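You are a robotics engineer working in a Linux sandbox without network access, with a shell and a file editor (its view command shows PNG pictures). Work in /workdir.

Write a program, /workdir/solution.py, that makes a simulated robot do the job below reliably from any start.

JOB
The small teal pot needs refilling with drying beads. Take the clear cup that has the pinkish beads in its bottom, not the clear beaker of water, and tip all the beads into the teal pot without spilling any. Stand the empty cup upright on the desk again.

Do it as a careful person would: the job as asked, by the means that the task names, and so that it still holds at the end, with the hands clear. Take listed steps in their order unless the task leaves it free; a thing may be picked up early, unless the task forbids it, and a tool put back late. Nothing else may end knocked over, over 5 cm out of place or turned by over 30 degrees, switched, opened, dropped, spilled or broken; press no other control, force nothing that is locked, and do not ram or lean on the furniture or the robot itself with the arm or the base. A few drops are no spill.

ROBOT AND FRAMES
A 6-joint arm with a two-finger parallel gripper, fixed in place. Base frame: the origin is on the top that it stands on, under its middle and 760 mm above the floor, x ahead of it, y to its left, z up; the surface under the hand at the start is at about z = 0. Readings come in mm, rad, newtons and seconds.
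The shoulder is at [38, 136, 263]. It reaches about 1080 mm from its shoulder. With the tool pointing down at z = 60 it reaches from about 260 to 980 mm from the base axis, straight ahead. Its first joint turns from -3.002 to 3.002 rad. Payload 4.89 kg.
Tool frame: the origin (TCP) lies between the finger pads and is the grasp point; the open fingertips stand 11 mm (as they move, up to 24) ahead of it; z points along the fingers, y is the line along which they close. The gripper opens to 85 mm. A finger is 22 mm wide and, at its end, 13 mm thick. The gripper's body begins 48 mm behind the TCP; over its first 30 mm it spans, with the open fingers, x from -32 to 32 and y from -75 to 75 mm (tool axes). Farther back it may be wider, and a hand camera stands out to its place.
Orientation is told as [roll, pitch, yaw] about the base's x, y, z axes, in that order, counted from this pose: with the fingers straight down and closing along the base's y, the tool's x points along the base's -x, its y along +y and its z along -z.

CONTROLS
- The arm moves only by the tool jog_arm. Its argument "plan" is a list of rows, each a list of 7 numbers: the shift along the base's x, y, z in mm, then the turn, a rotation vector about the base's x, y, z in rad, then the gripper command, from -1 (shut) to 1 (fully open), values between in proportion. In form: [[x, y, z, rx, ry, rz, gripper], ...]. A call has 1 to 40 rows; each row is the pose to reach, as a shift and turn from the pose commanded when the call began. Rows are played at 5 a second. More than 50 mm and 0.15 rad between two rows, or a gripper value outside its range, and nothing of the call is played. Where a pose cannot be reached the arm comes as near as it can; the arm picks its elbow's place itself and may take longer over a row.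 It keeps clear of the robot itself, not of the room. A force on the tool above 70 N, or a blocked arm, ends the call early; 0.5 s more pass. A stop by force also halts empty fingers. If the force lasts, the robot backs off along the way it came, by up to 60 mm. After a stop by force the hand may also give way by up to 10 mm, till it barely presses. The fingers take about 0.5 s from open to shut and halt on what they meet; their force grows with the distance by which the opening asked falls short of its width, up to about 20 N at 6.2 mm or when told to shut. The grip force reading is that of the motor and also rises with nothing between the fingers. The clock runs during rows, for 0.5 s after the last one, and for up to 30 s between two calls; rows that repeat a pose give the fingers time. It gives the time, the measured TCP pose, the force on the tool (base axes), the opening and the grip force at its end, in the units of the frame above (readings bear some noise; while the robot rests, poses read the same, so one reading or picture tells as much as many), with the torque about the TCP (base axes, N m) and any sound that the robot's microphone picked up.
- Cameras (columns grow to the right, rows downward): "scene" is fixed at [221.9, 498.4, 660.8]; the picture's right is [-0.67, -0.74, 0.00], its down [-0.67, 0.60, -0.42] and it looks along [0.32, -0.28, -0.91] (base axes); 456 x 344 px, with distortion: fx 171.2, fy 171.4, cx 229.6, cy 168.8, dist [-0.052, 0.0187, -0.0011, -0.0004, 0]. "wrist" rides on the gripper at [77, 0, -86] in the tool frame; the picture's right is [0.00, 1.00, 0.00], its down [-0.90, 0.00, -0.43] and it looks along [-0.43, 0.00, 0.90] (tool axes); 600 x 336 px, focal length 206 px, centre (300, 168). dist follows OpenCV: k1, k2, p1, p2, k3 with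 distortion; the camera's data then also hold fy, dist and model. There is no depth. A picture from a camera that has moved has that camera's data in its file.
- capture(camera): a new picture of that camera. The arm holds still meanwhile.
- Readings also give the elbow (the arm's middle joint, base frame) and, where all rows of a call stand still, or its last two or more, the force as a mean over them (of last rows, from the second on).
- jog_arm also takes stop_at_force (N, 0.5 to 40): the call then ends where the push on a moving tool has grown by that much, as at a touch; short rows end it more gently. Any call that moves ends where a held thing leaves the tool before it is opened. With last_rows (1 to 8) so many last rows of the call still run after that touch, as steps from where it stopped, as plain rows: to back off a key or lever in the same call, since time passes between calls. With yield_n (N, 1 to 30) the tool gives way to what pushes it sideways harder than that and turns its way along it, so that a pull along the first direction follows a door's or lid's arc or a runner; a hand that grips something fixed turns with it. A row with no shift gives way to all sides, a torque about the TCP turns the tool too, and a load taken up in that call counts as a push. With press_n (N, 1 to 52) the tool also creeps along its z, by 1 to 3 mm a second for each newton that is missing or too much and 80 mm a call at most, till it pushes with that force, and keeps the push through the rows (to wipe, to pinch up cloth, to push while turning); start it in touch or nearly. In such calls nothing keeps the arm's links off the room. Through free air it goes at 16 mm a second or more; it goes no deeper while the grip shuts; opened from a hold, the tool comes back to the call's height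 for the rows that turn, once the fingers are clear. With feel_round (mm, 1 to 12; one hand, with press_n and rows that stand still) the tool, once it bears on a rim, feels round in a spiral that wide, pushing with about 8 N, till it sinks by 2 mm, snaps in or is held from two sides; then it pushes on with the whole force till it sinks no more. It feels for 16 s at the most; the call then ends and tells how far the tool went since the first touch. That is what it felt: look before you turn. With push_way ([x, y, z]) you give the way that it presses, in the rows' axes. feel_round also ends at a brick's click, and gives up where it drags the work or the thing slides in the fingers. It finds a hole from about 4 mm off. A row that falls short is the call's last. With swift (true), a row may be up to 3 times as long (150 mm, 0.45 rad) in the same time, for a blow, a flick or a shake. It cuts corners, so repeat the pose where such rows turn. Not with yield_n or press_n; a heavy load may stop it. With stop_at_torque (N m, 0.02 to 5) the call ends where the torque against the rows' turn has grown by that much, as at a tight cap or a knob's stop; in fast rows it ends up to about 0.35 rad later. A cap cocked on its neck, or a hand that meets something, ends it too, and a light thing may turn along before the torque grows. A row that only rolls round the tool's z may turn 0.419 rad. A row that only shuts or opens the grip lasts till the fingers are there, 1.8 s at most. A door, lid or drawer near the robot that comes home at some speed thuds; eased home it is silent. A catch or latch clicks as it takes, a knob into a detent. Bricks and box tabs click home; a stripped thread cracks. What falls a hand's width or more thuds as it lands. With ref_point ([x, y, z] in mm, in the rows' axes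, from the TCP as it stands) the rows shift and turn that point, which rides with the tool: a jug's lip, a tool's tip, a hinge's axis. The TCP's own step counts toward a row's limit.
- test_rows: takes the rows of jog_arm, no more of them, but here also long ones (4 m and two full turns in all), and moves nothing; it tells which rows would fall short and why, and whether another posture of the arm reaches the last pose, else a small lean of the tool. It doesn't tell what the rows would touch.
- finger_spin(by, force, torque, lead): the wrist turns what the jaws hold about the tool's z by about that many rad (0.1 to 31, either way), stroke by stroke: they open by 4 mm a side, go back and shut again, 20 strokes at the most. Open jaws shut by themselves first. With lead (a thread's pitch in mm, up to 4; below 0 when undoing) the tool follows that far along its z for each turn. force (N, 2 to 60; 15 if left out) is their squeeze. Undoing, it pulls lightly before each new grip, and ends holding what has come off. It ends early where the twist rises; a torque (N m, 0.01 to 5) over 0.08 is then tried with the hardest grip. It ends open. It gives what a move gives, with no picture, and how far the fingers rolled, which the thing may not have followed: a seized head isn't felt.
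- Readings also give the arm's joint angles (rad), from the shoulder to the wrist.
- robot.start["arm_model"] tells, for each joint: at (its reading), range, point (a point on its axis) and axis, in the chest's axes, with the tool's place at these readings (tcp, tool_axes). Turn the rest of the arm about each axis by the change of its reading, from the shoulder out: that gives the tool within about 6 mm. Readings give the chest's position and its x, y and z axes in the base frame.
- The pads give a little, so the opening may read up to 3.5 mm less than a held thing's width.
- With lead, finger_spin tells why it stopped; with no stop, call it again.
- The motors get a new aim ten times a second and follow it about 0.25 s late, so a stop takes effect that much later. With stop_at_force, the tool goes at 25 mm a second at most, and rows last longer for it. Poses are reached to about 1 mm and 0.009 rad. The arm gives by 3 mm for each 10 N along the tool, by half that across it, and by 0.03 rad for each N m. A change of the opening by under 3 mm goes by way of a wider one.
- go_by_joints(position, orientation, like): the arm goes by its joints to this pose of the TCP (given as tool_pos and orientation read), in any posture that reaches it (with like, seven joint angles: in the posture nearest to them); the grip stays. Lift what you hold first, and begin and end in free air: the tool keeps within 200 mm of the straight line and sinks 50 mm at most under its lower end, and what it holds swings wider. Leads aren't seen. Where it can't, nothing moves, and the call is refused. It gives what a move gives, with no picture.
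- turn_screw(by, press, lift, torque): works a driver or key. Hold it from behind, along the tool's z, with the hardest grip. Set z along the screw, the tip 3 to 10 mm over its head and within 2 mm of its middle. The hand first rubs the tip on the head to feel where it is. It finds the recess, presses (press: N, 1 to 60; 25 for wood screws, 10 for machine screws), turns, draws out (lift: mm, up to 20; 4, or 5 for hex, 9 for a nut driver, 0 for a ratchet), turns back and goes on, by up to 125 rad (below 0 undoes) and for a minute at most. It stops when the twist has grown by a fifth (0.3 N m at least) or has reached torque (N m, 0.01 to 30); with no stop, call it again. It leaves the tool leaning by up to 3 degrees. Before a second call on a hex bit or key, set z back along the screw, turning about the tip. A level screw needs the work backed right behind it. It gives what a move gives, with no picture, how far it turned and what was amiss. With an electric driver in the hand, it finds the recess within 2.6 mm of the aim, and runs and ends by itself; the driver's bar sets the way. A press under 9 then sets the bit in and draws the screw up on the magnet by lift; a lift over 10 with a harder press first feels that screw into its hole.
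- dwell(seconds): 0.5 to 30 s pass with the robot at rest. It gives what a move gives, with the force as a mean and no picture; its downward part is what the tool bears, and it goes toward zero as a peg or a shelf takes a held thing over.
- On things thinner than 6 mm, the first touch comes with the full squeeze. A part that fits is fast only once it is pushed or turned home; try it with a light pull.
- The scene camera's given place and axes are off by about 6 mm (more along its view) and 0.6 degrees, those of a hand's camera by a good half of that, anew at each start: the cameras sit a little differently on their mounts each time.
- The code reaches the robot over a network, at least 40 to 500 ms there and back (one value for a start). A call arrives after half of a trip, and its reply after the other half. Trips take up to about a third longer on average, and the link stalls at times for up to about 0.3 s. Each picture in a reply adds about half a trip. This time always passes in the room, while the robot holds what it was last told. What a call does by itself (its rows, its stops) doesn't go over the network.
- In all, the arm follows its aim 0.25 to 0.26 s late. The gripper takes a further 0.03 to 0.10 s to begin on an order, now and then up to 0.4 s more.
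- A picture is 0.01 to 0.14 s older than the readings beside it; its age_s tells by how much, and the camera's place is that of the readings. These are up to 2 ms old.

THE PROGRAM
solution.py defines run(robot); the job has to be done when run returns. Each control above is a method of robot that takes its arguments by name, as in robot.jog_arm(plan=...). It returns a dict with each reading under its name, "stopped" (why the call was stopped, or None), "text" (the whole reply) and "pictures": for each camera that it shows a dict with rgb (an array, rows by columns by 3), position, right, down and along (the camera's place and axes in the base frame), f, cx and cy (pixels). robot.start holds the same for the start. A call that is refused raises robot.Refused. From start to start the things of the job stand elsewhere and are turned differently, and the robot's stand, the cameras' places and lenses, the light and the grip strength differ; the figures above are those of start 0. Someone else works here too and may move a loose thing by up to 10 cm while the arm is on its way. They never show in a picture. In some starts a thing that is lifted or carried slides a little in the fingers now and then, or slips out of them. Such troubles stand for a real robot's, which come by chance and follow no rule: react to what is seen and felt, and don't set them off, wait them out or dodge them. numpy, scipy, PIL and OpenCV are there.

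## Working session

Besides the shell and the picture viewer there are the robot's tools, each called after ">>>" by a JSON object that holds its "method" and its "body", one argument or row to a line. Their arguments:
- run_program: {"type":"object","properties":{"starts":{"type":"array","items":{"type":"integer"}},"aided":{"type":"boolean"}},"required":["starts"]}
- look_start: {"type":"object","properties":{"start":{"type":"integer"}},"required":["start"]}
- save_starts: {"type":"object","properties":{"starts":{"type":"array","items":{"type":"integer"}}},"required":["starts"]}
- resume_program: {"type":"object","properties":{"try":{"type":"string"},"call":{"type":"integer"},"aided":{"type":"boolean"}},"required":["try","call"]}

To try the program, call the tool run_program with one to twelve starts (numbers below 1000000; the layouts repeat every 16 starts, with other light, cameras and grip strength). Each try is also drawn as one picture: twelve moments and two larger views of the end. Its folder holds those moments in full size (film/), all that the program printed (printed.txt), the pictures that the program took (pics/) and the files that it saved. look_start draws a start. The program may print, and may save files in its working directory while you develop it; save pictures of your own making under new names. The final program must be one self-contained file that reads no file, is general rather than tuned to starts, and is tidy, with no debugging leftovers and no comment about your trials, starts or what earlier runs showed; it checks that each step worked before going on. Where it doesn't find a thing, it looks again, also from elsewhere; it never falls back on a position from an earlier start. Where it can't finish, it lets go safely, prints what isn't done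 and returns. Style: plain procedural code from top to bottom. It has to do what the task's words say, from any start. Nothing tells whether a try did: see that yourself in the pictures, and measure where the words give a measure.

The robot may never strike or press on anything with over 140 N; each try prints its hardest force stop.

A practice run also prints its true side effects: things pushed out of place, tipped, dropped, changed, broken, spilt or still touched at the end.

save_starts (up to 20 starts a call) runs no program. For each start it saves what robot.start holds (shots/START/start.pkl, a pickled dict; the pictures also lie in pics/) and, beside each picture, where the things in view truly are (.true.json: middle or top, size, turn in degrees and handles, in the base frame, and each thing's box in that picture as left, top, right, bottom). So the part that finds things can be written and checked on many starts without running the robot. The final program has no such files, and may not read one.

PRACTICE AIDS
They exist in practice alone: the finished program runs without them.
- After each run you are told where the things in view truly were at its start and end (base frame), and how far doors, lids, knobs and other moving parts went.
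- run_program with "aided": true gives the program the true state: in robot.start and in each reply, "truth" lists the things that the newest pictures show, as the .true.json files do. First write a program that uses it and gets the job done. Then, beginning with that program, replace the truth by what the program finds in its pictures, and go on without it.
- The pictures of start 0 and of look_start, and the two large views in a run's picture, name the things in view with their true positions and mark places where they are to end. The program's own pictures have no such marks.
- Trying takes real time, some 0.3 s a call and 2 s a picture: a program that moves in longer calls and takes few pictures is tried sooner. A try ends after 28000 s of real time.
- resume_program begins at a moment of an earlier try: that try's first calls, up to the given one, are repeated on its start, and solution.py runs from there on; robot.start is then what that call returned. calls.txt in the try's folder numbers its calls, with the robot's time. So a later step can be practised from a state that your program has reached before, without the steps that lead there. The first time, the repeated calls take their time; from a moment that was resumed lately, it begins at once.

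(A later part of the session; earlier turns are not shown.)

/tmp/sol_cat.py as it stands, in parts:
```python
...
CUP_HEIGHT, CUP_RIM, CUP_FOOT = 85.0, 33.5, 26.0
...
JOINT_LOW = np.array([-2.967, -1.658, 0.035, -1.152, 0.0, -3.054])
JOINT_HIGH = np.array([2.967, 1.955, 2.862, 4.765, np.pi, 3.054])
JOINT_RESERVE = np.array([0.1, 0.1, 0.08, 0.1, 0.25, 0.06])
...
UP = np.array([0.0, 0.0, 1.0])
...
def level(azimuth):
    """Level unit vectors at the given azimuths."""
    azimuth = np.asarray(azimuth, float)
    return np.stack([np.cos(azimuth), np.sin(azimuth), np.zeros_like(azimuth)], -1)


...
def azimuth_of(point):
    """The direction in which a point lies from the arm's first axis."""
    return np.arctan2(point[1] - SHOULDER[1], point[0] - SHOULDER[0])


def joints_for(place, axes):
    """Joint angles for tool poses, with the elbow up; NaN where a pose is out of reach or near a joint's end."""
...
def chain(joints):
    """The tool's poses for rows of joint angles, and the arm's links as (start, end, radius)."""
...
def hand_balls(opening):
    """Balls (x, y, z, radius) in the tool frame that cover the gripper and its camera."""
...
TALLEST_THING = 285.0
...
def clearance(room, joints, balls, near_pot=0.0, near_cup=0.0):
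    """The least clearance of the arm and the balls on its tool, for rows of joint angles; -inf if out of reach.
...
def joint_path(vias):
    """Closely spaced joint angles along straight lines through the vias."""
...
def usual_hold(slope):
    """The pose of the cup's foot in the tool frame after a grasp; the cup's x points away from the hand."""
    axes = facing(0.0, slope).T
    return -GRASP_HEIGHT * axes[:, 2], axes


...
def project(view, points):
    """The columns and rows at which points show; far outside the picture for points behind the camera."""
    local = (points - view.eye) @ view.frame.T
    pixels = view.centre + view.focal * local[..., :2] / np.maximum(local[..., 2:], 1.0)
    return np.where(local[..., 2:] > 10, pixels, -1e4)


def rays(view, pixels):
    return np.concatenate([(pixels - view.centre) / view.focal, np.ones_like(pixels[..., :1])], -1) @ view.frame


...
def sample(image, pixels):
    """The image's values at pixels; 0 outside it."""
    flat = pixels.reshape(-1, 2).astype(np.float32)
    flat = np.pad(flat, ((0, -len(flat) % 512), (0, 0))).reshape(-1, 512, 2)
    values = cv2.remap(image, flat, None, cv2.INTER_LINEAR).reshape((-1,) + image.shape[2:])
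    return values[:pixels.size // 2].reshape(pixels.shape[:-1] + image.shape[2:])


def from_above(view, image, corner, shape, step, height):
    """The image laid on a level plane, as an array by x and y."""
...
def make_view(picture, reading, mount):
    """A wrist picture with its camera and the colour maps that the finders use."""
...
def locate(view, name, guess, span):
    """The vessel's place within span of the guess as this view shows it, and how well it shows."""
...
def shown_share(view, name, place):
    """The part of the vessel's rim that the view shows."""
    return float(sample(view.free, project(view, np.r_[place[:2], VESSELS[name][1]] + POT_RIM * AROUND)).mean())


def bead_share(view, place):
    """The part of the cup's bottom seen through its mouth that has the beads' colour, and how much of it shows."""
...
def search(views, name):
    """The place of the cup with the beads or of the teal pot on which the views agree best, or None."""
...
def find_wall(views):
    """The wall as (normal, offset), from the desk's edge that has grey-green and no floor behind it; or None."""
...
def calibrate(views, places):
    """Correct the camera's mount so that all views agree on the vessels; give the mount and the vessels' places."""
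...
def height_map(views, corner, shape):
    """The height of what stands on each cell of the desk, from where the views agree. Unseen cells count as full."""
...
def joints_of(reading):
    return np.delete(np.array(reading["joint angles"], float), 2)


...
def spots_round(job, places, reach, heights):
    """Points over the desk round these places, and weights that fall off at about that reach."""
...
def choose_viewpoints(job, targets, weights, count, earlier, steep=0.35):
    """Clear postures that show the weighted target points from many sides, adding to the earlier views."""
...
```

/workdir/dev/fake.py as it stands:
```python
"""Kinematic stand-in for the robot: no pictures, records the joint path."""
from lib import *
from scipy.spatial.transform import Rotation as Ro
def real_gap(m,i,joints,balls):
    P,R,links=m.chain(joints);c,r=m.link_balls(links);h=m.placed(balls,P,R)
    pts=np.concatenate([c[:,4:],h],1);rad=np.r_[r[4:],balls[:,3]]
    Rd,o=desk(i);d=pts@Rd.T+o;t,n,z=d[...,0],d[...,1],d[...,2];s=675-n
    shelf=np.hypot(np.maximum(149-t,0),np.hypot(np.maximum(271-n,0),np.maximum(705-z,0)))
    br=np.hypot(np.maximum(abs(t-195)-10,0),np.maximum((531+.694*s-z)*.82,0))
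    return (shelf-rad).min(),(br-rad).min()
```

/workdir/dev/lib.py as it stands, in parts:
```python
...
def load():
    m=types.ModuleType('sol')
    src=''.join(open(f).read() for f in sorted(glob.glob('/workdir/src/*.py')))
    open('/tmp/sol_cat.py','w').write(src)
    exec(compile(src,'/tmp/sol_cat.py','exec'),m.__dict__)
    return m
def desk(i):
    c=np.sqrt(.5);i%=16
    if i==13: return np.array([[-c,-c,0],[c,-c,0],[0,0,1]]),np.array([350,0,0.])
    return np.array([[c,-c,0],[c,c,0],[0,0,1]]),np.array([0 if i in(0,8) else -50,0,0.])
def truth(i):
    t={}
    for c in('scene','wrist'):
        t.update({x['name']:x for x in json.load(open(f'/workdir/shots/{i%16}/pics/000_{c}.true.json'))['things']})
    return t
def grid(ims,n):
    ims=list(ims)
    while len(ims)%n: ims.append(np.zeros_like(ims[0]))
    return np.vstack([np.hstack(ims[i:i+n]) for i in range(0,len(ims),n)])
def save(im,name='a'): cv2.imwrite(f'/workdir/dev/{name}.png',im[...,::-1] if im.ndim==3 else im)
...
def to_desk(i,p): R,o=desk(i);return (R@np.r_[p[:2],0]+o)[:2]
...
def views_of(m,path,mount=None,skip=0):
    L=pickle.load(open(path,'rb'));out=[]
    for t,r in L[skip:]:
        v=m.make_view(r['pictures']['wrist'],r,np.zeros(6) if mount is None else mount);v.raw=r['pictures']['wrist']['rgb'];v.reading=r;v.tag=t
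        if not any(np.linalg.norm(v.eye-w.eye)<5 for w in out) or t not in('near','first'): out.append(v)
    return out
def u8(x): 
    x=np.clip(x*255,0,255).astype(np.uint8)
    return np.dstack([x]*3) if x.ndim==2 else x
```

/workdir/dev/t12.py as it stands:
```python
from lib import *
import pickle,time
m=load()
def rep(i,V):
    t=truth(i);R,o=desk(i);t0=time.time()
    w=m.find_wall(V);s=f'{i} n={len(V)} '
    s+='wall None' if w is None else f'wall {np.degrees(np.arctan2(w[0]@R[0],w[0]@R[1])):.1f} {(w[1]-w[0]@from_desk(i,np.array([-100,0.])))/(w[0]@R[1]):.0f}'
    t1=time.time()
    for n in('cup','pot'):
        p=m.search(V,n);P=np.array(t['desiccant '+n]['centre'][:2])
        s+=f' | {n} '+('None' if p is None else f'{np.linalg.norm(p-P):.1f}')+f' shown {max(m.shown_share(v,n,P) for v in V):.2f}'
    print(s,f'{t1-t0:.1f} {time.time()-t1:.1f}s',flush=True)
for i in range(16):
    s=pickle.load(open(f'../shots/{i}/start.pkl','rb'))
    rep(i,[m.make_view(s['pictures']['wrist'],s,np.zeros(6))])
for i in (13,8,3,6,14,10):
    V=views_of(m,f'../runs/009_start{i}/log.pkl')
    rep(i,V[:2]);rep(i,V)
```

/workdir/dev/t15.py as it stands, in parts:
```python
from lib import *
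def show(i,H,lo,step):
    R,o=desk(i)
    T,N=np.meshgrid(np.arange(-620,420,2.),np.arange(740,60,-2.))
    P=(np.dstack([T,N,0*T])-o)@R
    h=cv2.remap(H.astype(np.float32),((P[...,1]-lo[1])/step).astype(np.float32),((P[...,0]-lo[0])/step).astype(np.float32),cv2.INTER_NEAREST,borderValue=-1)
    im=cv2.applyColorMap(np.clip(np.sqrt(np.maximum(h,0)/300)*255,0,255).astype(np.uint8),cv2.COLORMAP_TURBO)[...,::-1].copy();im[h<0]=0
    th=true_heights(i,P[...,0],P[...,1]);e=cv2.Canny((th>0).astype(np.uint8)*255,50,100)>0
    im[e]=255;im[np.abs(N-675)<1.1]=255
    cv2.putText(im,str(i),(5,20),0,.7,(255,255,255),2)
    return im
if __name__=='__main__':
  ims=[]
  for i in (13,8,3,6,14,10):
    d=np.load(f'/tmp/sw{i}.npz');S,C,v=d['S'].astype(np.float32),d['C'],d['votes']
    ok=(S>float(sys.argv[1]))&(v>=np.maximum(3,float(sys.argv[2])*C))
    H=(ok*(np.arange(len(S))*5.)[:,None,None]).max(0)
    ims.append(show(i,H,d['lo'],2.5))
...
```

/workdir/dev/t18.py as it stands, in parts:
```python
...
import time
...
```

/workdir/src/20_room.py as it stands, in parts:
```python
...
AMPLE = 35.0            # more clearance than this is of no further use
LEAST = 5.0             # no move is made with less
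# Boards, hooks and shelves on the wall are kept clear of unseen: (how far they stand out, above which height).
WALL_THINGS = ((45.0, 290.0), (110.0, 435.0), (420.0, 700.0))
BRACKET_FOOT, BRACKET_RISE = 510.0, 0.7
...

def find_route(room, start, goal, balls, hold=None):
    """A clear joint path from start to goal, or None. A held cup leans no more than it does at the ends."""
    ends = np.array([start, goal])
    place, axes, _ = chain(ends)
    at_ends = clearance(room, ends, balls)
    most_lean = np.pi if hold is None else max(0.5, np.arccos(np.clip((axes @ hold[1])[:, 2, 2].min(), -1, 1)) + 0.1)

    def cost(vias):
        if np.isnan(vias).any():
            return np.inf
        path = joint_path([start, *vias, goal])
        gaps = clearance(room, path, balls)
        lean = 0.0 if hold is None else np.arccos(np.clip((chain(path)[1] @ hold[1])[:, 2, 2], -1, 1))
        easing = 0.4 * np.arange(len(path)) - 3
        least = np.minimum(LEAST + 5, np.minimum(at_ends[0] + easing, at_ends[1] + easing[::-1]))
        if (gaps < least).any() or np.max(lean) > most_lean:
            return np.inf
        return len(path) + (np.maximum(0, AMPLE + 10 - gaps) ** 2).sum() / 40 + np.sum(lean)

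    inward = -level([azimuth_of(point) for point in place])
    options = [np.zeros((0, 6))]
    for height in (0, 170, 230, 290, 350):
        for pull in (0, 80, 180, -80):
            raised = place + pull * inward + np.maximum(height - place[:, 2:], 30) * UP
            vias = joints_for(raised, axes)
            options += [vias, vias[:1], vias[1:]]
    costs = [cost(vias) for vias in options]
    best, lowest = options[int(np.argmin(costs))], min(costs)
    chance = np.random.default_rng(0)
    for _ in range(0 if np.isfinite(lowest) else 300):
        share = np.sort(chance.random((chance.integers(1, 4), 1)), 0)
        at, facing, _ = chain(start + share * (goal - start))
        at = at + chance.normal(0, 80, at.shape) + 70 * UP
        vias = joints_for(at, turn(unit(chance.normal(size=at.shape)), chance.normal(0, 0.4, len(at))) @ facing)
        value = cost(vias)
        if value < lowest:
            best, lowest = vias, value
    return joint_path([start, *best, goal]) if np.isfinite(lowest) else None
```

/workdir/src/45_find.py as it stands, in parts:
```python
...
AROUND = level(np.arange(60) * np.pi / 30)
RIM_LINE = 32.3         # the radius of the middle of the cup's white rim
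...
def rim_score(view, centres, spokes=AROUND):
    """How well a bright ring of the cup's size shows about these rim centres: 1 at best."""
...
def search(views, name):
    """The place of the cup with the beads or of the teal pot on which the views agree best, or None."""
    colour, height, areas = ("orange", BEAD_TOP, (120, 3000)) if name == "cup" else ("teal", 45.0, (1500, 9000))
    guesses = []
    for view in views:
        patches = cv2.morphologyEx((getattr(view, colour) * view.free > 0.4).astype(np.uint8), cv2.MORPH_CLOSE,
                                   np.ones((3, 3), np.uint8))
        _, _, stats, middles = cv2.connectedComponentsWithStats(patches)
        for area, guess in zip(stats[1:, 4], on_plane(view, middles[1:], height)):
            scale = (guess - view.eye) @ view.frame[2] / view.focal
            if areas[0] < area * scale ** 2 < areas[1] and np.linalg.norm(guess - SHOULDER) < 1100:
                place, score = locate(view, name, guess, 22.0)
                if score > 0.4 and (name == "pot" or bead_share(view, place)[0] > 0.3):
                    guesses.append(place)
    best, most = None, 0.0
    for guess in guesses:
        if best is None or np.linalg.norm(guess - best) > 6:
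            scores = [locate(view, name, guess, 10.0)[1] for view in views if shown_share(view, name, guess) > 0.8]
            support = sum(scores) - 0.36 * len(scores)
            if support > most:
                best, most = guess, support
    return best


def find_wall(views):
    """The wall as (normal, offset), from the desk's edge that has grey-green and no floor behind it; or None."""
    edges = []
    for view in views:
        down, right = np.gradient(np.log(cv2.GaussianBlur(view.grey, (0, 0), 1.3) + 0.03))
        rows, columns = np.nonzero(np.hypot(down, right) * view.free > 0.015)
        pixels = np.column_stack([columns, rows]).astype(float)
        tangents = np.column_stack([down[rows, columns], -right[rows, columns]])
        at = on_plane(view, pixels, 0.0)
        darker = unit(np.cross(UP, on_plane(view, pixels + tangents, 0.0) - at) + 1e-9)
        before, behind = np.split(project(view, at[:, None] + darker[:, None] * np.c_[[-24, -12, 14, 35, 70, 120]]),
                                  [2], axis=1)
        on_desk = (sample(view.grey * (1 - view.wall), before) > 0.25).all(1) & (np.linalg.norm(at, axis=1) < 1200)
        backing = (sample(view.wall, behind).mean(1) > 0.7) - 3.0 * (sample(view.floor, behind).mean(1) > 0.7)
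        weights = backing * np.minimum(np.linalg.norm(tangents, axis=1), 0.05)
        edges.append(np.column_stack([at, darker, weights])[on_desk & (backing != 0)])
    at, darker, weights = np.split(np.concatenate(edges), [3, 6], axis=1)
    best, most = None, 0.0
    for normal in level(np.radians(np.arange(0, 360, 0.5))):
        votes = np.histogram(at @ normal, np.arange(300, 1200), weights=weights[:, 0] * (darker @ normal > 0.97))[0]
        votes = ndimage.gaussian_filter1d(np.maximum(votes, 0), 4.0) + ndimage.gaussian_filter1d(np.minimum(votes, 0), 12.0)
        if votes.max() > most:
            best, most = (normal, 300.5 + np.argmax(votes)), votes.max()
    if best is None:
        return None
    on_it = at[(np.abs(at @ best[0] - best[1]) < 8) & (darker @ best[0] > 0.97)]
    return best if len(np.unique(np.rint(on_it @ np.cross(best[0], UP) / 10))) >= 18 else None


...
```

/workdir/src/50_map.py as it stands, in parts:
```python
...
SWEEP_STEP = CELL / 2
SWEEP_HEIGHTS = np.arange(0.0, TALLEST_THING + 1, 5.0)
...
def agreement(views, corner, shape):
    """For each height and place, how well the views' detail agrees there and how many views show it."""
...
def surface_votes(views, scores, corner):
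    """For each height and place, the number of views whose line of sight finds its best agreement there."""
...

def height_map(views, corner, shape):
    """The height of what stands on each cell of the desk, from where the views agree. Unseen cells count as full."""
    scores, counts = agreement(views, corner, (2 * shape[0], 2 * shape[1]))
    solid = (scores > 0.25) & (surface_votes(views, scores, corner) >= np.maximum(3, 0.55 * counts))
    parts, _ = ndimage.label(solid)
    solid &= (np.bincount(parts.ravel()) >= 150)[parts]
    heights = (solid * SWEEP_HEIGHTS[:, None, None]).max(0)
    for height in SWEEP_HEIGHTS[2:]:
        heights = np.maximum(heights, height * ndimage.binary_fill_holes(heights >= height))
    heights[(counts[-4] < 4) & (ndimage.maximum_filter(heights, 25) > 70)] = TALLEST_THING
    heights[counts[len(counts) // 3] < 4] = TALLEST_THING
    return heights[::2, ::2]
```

```bash
cd /workdir/dev; cat > t19.py <<'E'
from fake import *
m=load();from types import SimpleNamespace as N
B=m.hand_balls(85.);room=N(field=None,wall=(m.level(np.pi/4),677.5),cup=None,pot=None)
L=pickle.load(open(f'../runs/011_start10/log.pkl','rb'))
for t,r in L: q=m.joints_of(r);print(np.round(r['tool_pos']),q.round(2).tolist(),m.clearance(room,q[None],B))
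V=views_of(m,'../runs/011_start10/log.pkl');job=N(room=room,views=V)
g=m.choose_viewpoints(job,*m.spots_round(job,[np.array([433,444.])],380.,[0.]),1,V,steep=.9)[0]
print(g.round(2).tolist(),m.chain(g)[0])
p=m.joint_path([q,g]);print(m.clearance(room,p,B))
P=np.array([71,490.])
for v in V: print(m.shown_share(v,'cup',P),m.locate(v,'cup',P,8),m.bead_share(v,P))
E
python3 t19.py
```

```text
[424. 159. 311.] [0.07, -0.23, 2.12, 1.89, 1.57, 0.07] [13.3]
[422. 158. 315.] [0.07, -0.24, 2.12, 1.88, 1.57, 0.07] [17.7]
[332. 286. 315.] [0.46, -0.24, 2.12, 1.88, 1.57, 0.46] [17.8]
[198. 370. 315.] [0.87, -0.24, 2.12, 1.88, 1.57, 0.87] [17.6]
[249. 440. 366.] [1.08, -0.13, 2.08, 2.29, 1.97, -2.31] [38.4]
[458. 212. 397.] [0.09, -0.35, 2.12, 2.13, 1.4, 2.72] [21.8]
[1.43, 0.11, 1.73, 1.94, 1.98, -1.8] [ 97.  545.1 365.4]
[ 21.8  21.6  21.5  20.4  18.3  16.3  14.3  12.3  10.4   8.6   6.8   5.    3.2   1.5  -0.1  -1.7  -3.2  -4.7  -6.2  -7.6  -8.9 -10.2 -11.4 -12.6 -13.7 -14.8 -15.8 -16.7
 -17.6 -18.4 -19.2 -19.9 -20.5 -21.1 -21.6 -22.  -22.4 -22.6 -22.9 -23.  -23.1 -23.1 -23.  -22.9 -22.6 -22.3 -22.  -21.5 -21.  -20.4 -19.7 -18.9 -18.1 -17.1 -16.1 -15.
 -13.8 -12.5 -11.2  -9.8  -8.2  -6.6  -4.9  -3.1  -1.3   0.7   2.7   4.9   7.1   9.2  11.4  13.9  16.9  19.4  22.3  25.1  27.4  27.7  28.   28.4  28.8  29.2  29.7  30.3
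  30.9]
0.0 (array([ 60.7, 479.7]), 0.0) (0.0, 0.0)
0.0 (array([ 60.7, 479.7]), 0.0) (0.0, 0.0)
0.0 (array([ 63., 482.]), 0.0) (0.0, 0.0)
0.7166666388511658 (array([ 74.4, 489.1]), 0.9850889444351196) (0.9285560846328735, 0.7333333492279053)
0.5619791746139526 (array([ 75.1, 486.6]), 0.8390202522277832) (0.9699834585189819, 0.3333333432674408)
0.6958333253860474 (array([ 74.5, 485.1]), 0.9724770188331604) (0.0, 0.0)
```

```bash
cd /workdir; python3 - <<'E'
p='/workdir/src/20_room.py';s=open(p).read()
a=s.index('def find_route')
s=s[:a]+'''def find_route(room, start, goal, balls, hold=None):
    """A clear joint path from start to goal, or None. A held cup leans little more than it does at the ends."""
    ends = np.array([start, goal])
    place, axes, _ = chain(ends)
    at_ends = clearance(room, ends, balls)

    def lean(tool_axes):
        return np.zeros(1) if hold is None else np.arccos(np.clip((tool_axes @ hold[1])[:, 2, 2], -1, 1))

    def cost(vias):
        """Above BLOCKED where the path is not clear."""
        if np.isnan(vias).any():
            return np.inf
        path = joint_path([start, *vias, goal])
        gaps, leans = clearance(room, path, balls), lean(chain(path)[1])
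        easing = 0.4 * np.arange(len(path)) - 3
        least = np.minimum(LEAST + 5, np.minimum(at_ends[0] + easing, at_ends[1] + easing[::-1]))
        fault = np.maximum(0, least - gaps).sum() + 50 * np.maximum(0, leans - max(0.7, lean(axes).max() + 0.1)).sum()
        effort = len(path) + (np.maximum(0, AMPLE + 10 - gaps) ** 2).sum() / 40 + leans.sum()
        return effort + (BLOCKED + 20 * fault if fault > 0 else 0)

    inward = -level([azimuth_of(point) for point in place])
    options = [np.zeros((0, 6))]
    for height in (0, 170, 230, 290, 350):
        for pull in (0, 80, 180):
            vias = joints_for(place + pull * inward + np.maximum(height - place[:, 2:], 30) * UP, axes)
            options += [vias, vias[:1], vias[1:]]
    costs = [cost(vias) for vias in options]
    best, lowest = options[int(np.argmin(costs))], min(costs)
    if lowest > BLOCKED:
        path = joint_path([start, *best, goal])
        best = path[(np.array([0.15, 0.5, 0.85]) * len(path)).astype(int)]
        lowest, chance = cost(best), np.random.default_rng(0)
        for attempt in range(500):
            change = chance.normal(0, chance.choice([0.05, 0.12, 0.3]), 6) * (chance.random(6) < 0.6)
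            vias = np.clip(best + change * (chance.random((3, 1)) < 0.6), JOINT_LOW + JOINT_RESERVE,
                           JOINT_HIGH - JOINT_RESERVE)
            value = cost(vias)
            if value < lowest:
                best, lowest = vias, value
            if lowest < BLOCKED and attempt > 150:
                break
    return joint_path([start, *best, goal]) if lowest < BLOCKED else None
'''
s=s.replace("LEAST = 5.0             # no move is made with less\n","LEAST = 5.0             # no move is made with less\nBLOCKED = 1e5\n")
open(p,'w').write(s)
p='/workdir/src/45_find.py';s=open(p).read()
s=s.replace("shown_share(view, name, guess) > 0.8]","shown_share(view, name, guess) > 0.55]")
open(p,'w').write(s)
E
cd dev; python3 t18.py; python3 t12.py | tail -12
```

```text
10  66:17/110 10:20/95 55:20/50 31:19/27 43:19/26 96:20/41 22:20/223 16:22/227 12:22/227 41:20/204 NONE 51:11/204 26:23/291 25:23/291 0.7 4.0s
0  21:17/63 23:19/50 71:15/20 27:21/74 105:19/77 43:29/213 26:25/333 22:20/237 30:11/200 24:27/204 44:22/188 24:15/188 22:16/183 24:12/151 0.6 1.4s
13  55:17/32 18:27/32 50:28/34 56:28/51 44:39/85 18:47/100 25:47/158 41:35/85 17:26/84 32:22/39 29:22/39 31:37/95 15:30/214 34:25/170 1.0 1.7s
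5  21:17/104 27:18/37 31:21/37 85:23/65 69:19/182 18:29/246 24:32/319 16:21/295 33:11/229 25:21/229 45:21/227 23:22/192 30:20/192 NONE 0.5 2.3s
13 n=2 wall 0.5 679 | cup None shown 1.00 | pot 4.3 shown 1.00 0.7 0.0s
13 n=12 wall 0.5 676 | cup 0.7 shown 1.00 | pot 2.4 shown 1.00 3.4 0.8s
8 n=2 wall 0.0 674 | cup None shown 0.00 | pot None shown 0.09 0.7 0.0s
8 n=10 wall 0.0 676 | cup 2.0 shown 1.00 | pot 2.8 shown 1.00 2.3 0.4s
3 n=2 wall 0.0 678 | cup 2.8 shown 1.00 | pot 2.6 shown 1.00 0.5 0.1s
3 n=11 wall 0.0 680 | cup 2.8 shown 1.00 | pot 2.6 shown 1.00 2.5 0.7s
6 n=2 wall -82.5 2865 | cup None shown 1.00 | pot 0.9 shown 1.00 0.6 0.1s
6 n=10 wall 0.0 680 | cup 2.1 shown 1.00 | pot 0.9 shown 1.00 2.5 0.3s
14 n=2 wall 0.0 676 | cup 4.4 shown 1.00 | pot 2.3 shown 1.00 0.6 0.1s
14 n=12 wall 0.0 676 | cup 2.1 shown 1.00 | pot 2.3 shown 1.00 3.4 0.5s
10 n=2 wall 0.0 678 | cup None shown 0.00 | pot 1.2 shown 1.00 0.6 0.1s
10 n=8 wall 0.0 676 | cup 4.0 shown 1.00 | pot 1.2 shown 1.00 2.6 0.5s
```

```bash
cd /workdir/dev; cat > t20.py <<'E'
from t15 import *
import time
m=load();ims=[]
for a in sys.argv[1:]:
    i=int(a.split('start')[1])
    V=views_of(m,f'../runs/{a}/log.pkl');t=truth(i)
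    P={n:m.search(V,n) for n in('cup','pot')}
    mount,Q=m.calibrate(V,P)
    lo=np.minimum(Q['cup'],Q['pot'])-400;hi=np.maximum(Q['cup'],Q['pot'])+400
    shape=tuple(((hi-lo)/5).astype(int))
    t0=time.time();H=m.height_map(V,lo,shape);w=m.find_wall(V)
    print(i,len(V),[Q[n]-t['desiccant '+n]['centre'][:2] for n in Q],w[1],f'{time.time()-t0:.1f}s')
    ims.append(show(i,H,lo,5))
save(grid(ims,3))
E
python3 t20.py 011_start0 011_start5 011_start13 010_start5 009_start3 009_start14
```

```text
0 18 [array([ 0. , -1.1]), array([-0.8, -0.4])] 675.5 13.7s
5 17 [array([-0. ,  0.8]), array([-0.6,  1.9])] 678.5 14.2s
13 19 [array([-0.6,  1. ]), array([0.7, 1.3])] 675.5 15.4s
5 18 [array([0.1, 0.9]), array([-0.7,  2. ])] 677.5 13.2s
3 11 [array([ 0.8, -0.9]), array([ 0.1, -0.3])] 676.5 7.2s
14 12 [array([-0.4, -1.3]), array([0.1, 0.5])] 677.5 8.1s
```

View /workdir/dev/a.png

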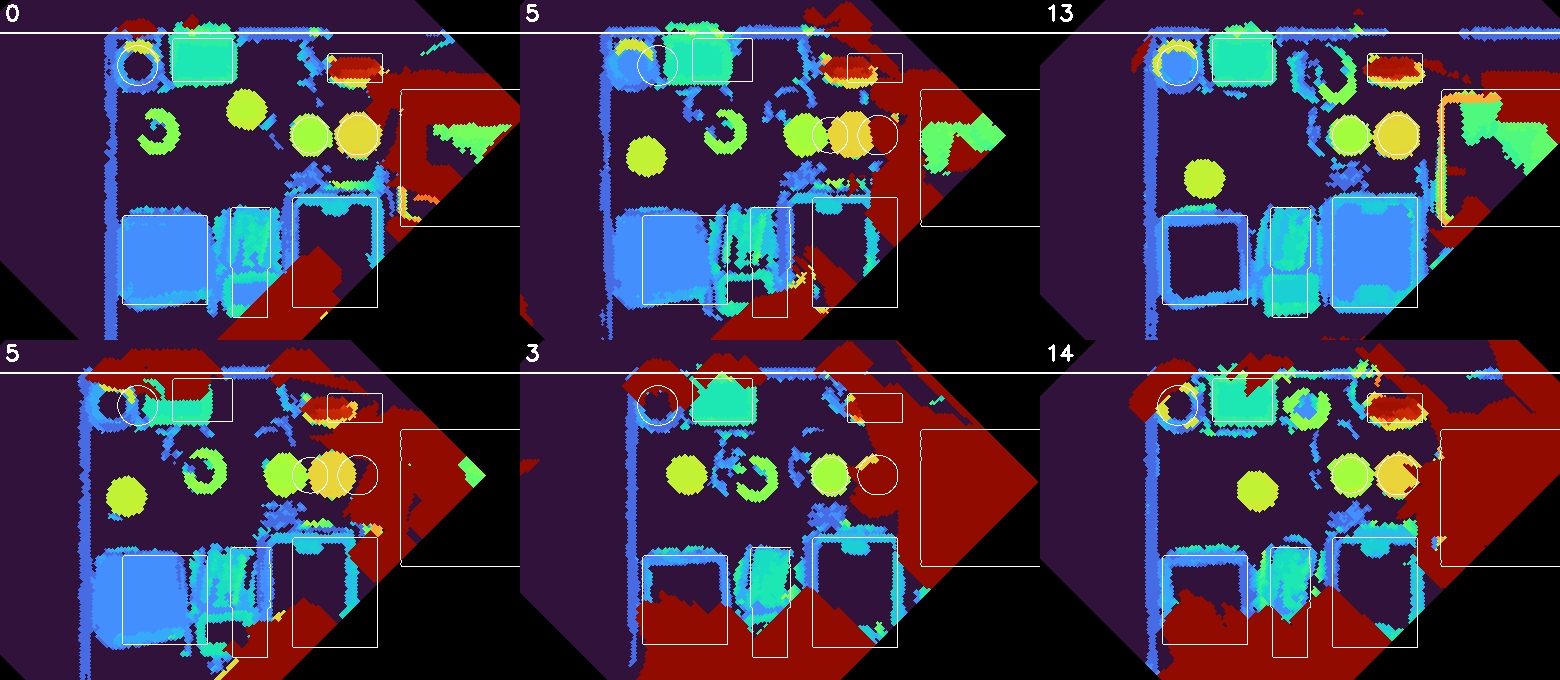

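```bash
cd /workdir; python3 - <<'E'
p='/workdir/src/50_map.py';s=open(p).read()
a=s.index('def height_map')
s=s[:a]+'''def dark_places(views, corner, shape):
    """Where most views show something nearly black at the desk's level."""
    laid = np.array([from_above(view, np.dstack([(view.rgb.max(2) < 0.36) * view.free, view.free]), corner, shape,
                                SWEEP_STEP, 0.0) for view in views]).sum(0)
    return ndimage.binary_opening(laid[..., 0] > 0.7 * laid[..., 1], iterations=3)


def height_map(views, corner, shape):
    """The height of what stands on each cell of the desk, from where the views agree. Unseen cells count as full."""
    shape = 2 * shape[0], 2 * shape[1]
    scores, counts = agreement(views, corner, shape)
    solid = (scores > 0.25) & (surface_votes(views, scores, corner) >= np.maximum(3, 0.55 * counts))
    parts, _ = ndimage.label(solid)
    solid &= (np.bincount(parts.ravel()) >= 150)[parts]
    heights = (solid * SWEEP_HEIGHTS[:, None, None]).max(0)
    # Black things show little detail: their footprints take the height of the parts that do show.
    dark = ndimage.binary_dilation(dark_places(views, corner, shape), iterations=2)
    for step in range(26):
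        spread = ndimage.grey_dilation(heights * dark, footprint=ndimage.generate_binary_structure(2, 1 + step % 2))
        heights = np.where(dark, spread, heights)
    for height in SWEEP_HEIGHTS[2:]:
        heights = np.maximum(heights, height * ndimage.binary_fill_holes(heights >= height))
    heights[(counts[-4] < 3) & (ndimage.maximum_filter(heights, 13) > 105)] = TALLEST_THING
    heights[counts[len(counts) // 3] < 4] = TALLEST_THING
    return heights[::2, ::2]
'''
open(p,'w').write(s)
p='/workdir/dev/lib.py';s=open(p).read().replace("0 if i in(0,8) else -50","0 if i in(0,5,8) else -50");open(p,'w').write(s)
E
cd dev; python3 - <<'E'
from lib import *
for i in range(16):
    t=truth(i);print(i,[(n[:6],to_desk(i,np.array(t[n]['centre'])).round().tolist()) for n in('pen pot','water beaker','folded cleaning cloth') if n in t][:1],end='; ')
E
python3 t20.py 011_start0 011_start5 011_start13 010_start5 009_start3 009_start14
```

```text
0 [('water ', [95.0, 470.0])]; 1 [('water ', [95.0, 470.0])]; 2 [('pen po', [-345.0, 610.0])]; 3 [('pen po', [-345.0, 610.0])]; 4 [('pen po', [-346.0, 610.0])]; 5 [('folded', [-290.0, 221.0])]; 6 [('folded', [-290.0, 220.0])]; 7 [('water ', [95.0, 470.0])]; 8 [('water ', [95.0, 470.0])]; 9 [('pen po', [-345.0, 610.0])]; 10 [('water ', [95.0, 470.0])]; 11 [('pen po', [-345.0, 610.0])]; 12 [('water ', [95.0, 470.0])]; 13 [('water ', [95.0, 470.0])]; 14 []; 15 [('pen po', [-345.0, 610.0])]; 0 18 [array([ 0. , -1.1]), array([-0.8, -0.4])] 675.5 13.6s
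5 17 [array([-0. ,  0.8]), array([-0.6,  1.9])] 678.5 12.3s
13 19 [array([-0.6,  1. ]), array([0.7, 1.3])] 675.5 16.9s
5 18 [array([0.1, 0.9]), array([-0.7,  2. ])] 677.5 13.8s
3 11 [array([ 0.8, -0.9]), array([ 0.1, -0.3])] 676.5 10.8s
14 12 [array([-0.4, -1.3]), array([0.1, 0.5])] 677.5 14.4s
```

View /workdir/dev/a.png

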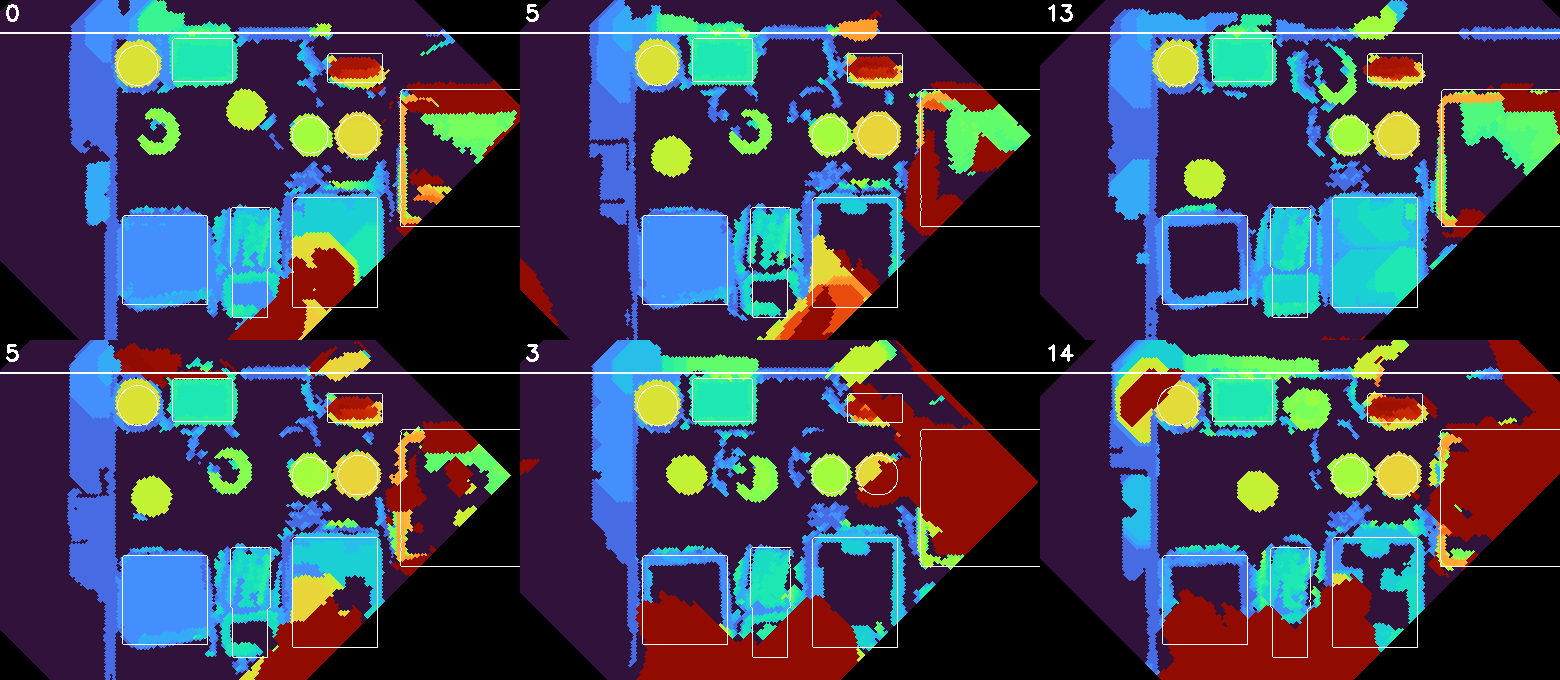

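```bash
cd /workdir; python3 - <<'E'
p='/workdir/src/50_map.py';s=open(p).read()
s=s.replace("""        spread = ndimage.grey_dilation(heights * dark, footprint=ndimage.generate_binary_structure(2, 1 + step % 2))
        heights = np.where(dark, spread, heights)
""","""        neighbours = ndimage.generate_binary_structure(2, 1 + step % 2)
        heights = np.maximum(heights, dark * ndimage.grey_dilation(heights * dark * (heights > 60), footprint=neighbours))
""")
open(p,'w').write(s)
p='/workdir/src/45_find.py';s=open(p).read()
s=s.replace('''def find_wall(''','''def find_hold(view, hold):
    """The cup's pose in the fingers as its rim shows it, starting from the last known one; and how well it shows."""
    place, axes = view.tool

    def moved(change):
        spin = Rotation.from_rotvec([change[3], change[4], 0.0]).as_matrix()
        return spin @ hold[0] + change[:3], spin @ hold[1]

    def scores(change, shifts):
        foot, cup_axes = moved(change)
        return rim_score(view, place + (foot + CUP_HEIGHT * cup_axes[:, 2] + shifts) @ axes.T, AROUND @ (axes @ cup_axes).T)

    steps = np.arange(-24, 25, 1.5)
    shifts = np.stack(np.meshgrid(steps, [-1.5, 0, 1.5], steps), -1).reshape(-1, 3)
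    starts = []
    for pitch in np.radians(np.arange(-24, 25, 6)):
        values = scores([0, 0, 0, 0, pitch], shifts) - 0.002 * np.linalg.norm(shifts, axis=1) - 0.1 * abs(pitch)
        starts.append((values.max(), np.r_[shifts[np.argmax(values)], 0, pitch]))
    change = max(starts, key=lambda start: start[0])[1]

    # Refine on the brightest line across the rim, spoke by spoke.
    across = np.arange(-3.0, 3.01, 0.2)
    for _ in range(3):
        foot, cup_axes = moved(change)
        spokes, centre = AROUND @ (axes @ cup_axes).T, place + axes @ (foot + CUP_HEIGHT * cup_axes[:, 2])
        pixels = project(view, centre + (RIM_LINE + across[:, None, None]) * spokes)
        profiles = sample(view.grey, pixels)
        ridge = profiles[7:-7] - np.maximum(profiles[:-14], profiles[14:])
        good = np.flatnonzero((ridge.max(0) > 0.02) & (sample(view.free, pixels).min(0) > 0.9))
        marks = pixels[7 + ridge.argmax(0)[good], good]

        def misfit(trial):
            foot, cup_axes = moved(trial)
            normal, sights = axes @ cup_axes[:, 2], rays(view, marks)
            middle = place + axes @ foot + CUP_HEIGHT * normal - view.eye
            radii = np.linalg.norm(sights * (middle @ normal / (sights @ normal))[:, None] - middle, axis=1)
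            return np.r_[(radii - RIM_LINE) / 0.5, trial / [8, 1.5, 8, 0.03, 0.12]]

        change = optimize.least_squares(misfit, change, loss="soft_l1", x_scale=[1, 1, 1, 0.02, 0.02]).x
    return moved(change), float(scores(change, np.zeros((1, 3)))[0])


def find_wall(''')
open(p,'w').write(s)
E
cd dev; cat > t21.py <<'E'
from lib import *
import time
m=load();ims=[]
for run,sl in(('005',35),('006',27)):
    L=pickle.load(open(f'../runs/{run}_start8/log.pkl','rb'))
    m.GRASP_HEIGHT=60.
    for tag,r in L:
        if 'tool_pos' not in r or r['grip_width']>70: continue
        v=m.make_view(r['pictures']['wrist'],r,np.zeros(6))
        c=[x for x in r['truth'] if x['name']=='desiccant cup']
        t0=time.time();h0=m.usual_hold(np.radians(sl));h,sc=m.find_hold(v,h0)
        mid=h[0]+42.5*h[1][:,2]
        print(run,tag,f'{sc:.2f}',mid,(np.array(c[0]['centre'])-v.tool[0])@v.tool[1] if c else '',np.degrees(m.Rotation.from_matrix(h[1]@h0[1].T).as_rotvec()),{k:x for k,x in c[0].items() if k not in('name','centre','size','box','yaw_deg')} if c and tag=='lift' else '',f'{time.time()-t0:.1f}')
        im=v.raw.copy() if hasattr(v,'raw') else u8(v.rgb*.85)
        for p in m.project(v,v.tool[0]+(h[0]+85*h[1][:,2]+32.3*m.AROUND[::2]@h[1].T)@v.tool[1].T): cv2.circle(im,tuple(np.rint(p).astype(int)),1,(255,0,0),-1)
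        ims.append(im[20:300,150:450])
save(grid(ims[:24],6))
E
python3 t21.py
```

```text
005 shut 1.00 [-12.9  -1.1  11.7] [-12.4  -0.1  10.9] [-0.  -0.7 -0. ]  0.8
005 lift 1.00 [-17.3  -0.7  15. ] [-17.5   0.8  14.2] [-0.3 -1.5 -0. ] {'yaw': -17.0, 'tilt': 2, 'foot_top_z': [64.0, 152.0]} 0.9
005 45 0.84 [-17.6   0.   16.3] [-17.3   0.4  14.1] [-2.2  1.6  0. ]  0.6
005 55 0.57 [-18.   -0.5  15. ] [-17.6   0.4  14.1] [-1.7  0.3 -0. ]  0.6
005 65 0.50 [-24.2  -0.3  25.2] [-18.1   0.5  14.1] [ 3.6 -6.9 -0. ]  0.7
005 70 0.57 [-14.    0.    8.4] [-17.5   0.3  14. ] [ 0.1 -5.3  0. ]  0.8
005 75 0.62 [-13.8   0.2  10.5] [-17.5   0.3  13.7] [ 0.5 -2.5 -0. ]  0.6
005 80 0.29 [-17.9  -1.8  12.8] [-17.7   0.6  14.3] [ 2.  -3.7 -0. ]  1.0
005 85 0.51 [-13.6  -0.7  12. ] [-17.6   0.3  13.5] [-0.3 -1.4 -0. ]  0.8
005 90 0.45 [-18.7  -0.1  15.1] [-17.7   0.3  14.2] [-1.6 -1.9  0. ]  0.8
005 95 0.43 [-27.1   2.   29.5] [-17.8   0.6  13.6] [  0.4 -10.9  -0. ]  0.8
005 100 0.31 [-21.9  -1.5  16.2] [-17.3   0.2  13.6] [ -0.3 -19.1   0. ]  1.0
005 105 0.49 [-15.2  -2.6  17.7] [-17.5   0.9  14. ] [-0.5  3.3  0. ]  1.1
005 110 0.33 [-18.6  -1.4  13.8] [-17.1   0.6  13.8] [-1.  -4.9 -0. ]  0.9
005 back 0.67 [-18.    1.   16.5] [-17.1   0.7  13.7] [-5.6  1.5  0. ]  1.0
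005 down 1.00 [-10.   -0.9  13.4] [-9.9  0.5 12.5] [ 0.6 -3.3  0. ]  0.9
006 shut 1.00 [-15.   -0.8  10.5] [-14.4   0.3  10.4] [ 0.2 -0.3  0. ]  0.8
006 lift 1.00 [-14.7  -1.   10.9] [-14.9   0.4  10.3] [ 0.3 -0.1 -0. ] {'yaw': -16.0, 'tilt': 0, 'foot_top_z': [69.0, 154.0]} 0.8
006 45 0.81 [-15.6  -0.6  13.3] [-14.9  -0.3  10. ] [-0.9  3.  -0. ]  0.8
006 60 0.57 [-18.1  -0.6  16.6] [-14.6  -0.4   9.8] [ 0.3 -3.   0. ]  0.9
006 80 0.53 [-16.   -1.1  13.9] [-14.6   0.   10. ] [0.1 3.4 0. ]  0.8
006 90 0.56 [-16.5  -0.9  13. ] [-14.9   0.2  10.7] [0.5 2.1 0. ]  1.0
006 100 0.55 [-16.2  -0.4  14.8] [-14.1   0.1  10. ] [-0.4  3.9 -0. ]  0.8
006 105 0.51 [-20.9  -0.5  22.1] [-15.1  -0.   10.6] [  0.7 -12.    0. ]  0.6
006 110 0.42 [-22.8   3.3  31.2] [-15.   -0.2   9.9] [-0.3  7.1  0. ]  0.6
006 115 0.18 [-19.3   0.4  18.7] [-14.9  -0.1   9.8] [-0.3 -1.3  0. ]  0.6
006 120 0.51 [-15.4  -1.3   7. ] [-14.6  -0.6  10.7] [-2.  -4.3  0. ]  0.5
006 125 0.57 [-14.3  -0.8   3.3] [-14.6  -0.   10. ] [-9.3 -6.3  0. ]  0.6
006 130 0.50 [-15.8  -1.4   7.7] [-14.9  -0.6  10.7] [-0.4 -5.1  0. ]  0.6
006 135 0.51 [-15.4  -1.9   7. ] [-14.9  -0.1  10.5] [ 1.1 -5.9  0. ]  0.8
006 back 0.82 [-10.9  -0.8  11.8] [-9.8 -0.5 11.2] [-1.7  4.3 -0. ]  0.6
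006 down 1.00 [-10.4  -1.3  11.9] [-10.5  -0.   11.7] [0.4 3.6 0. ]  0.6
```

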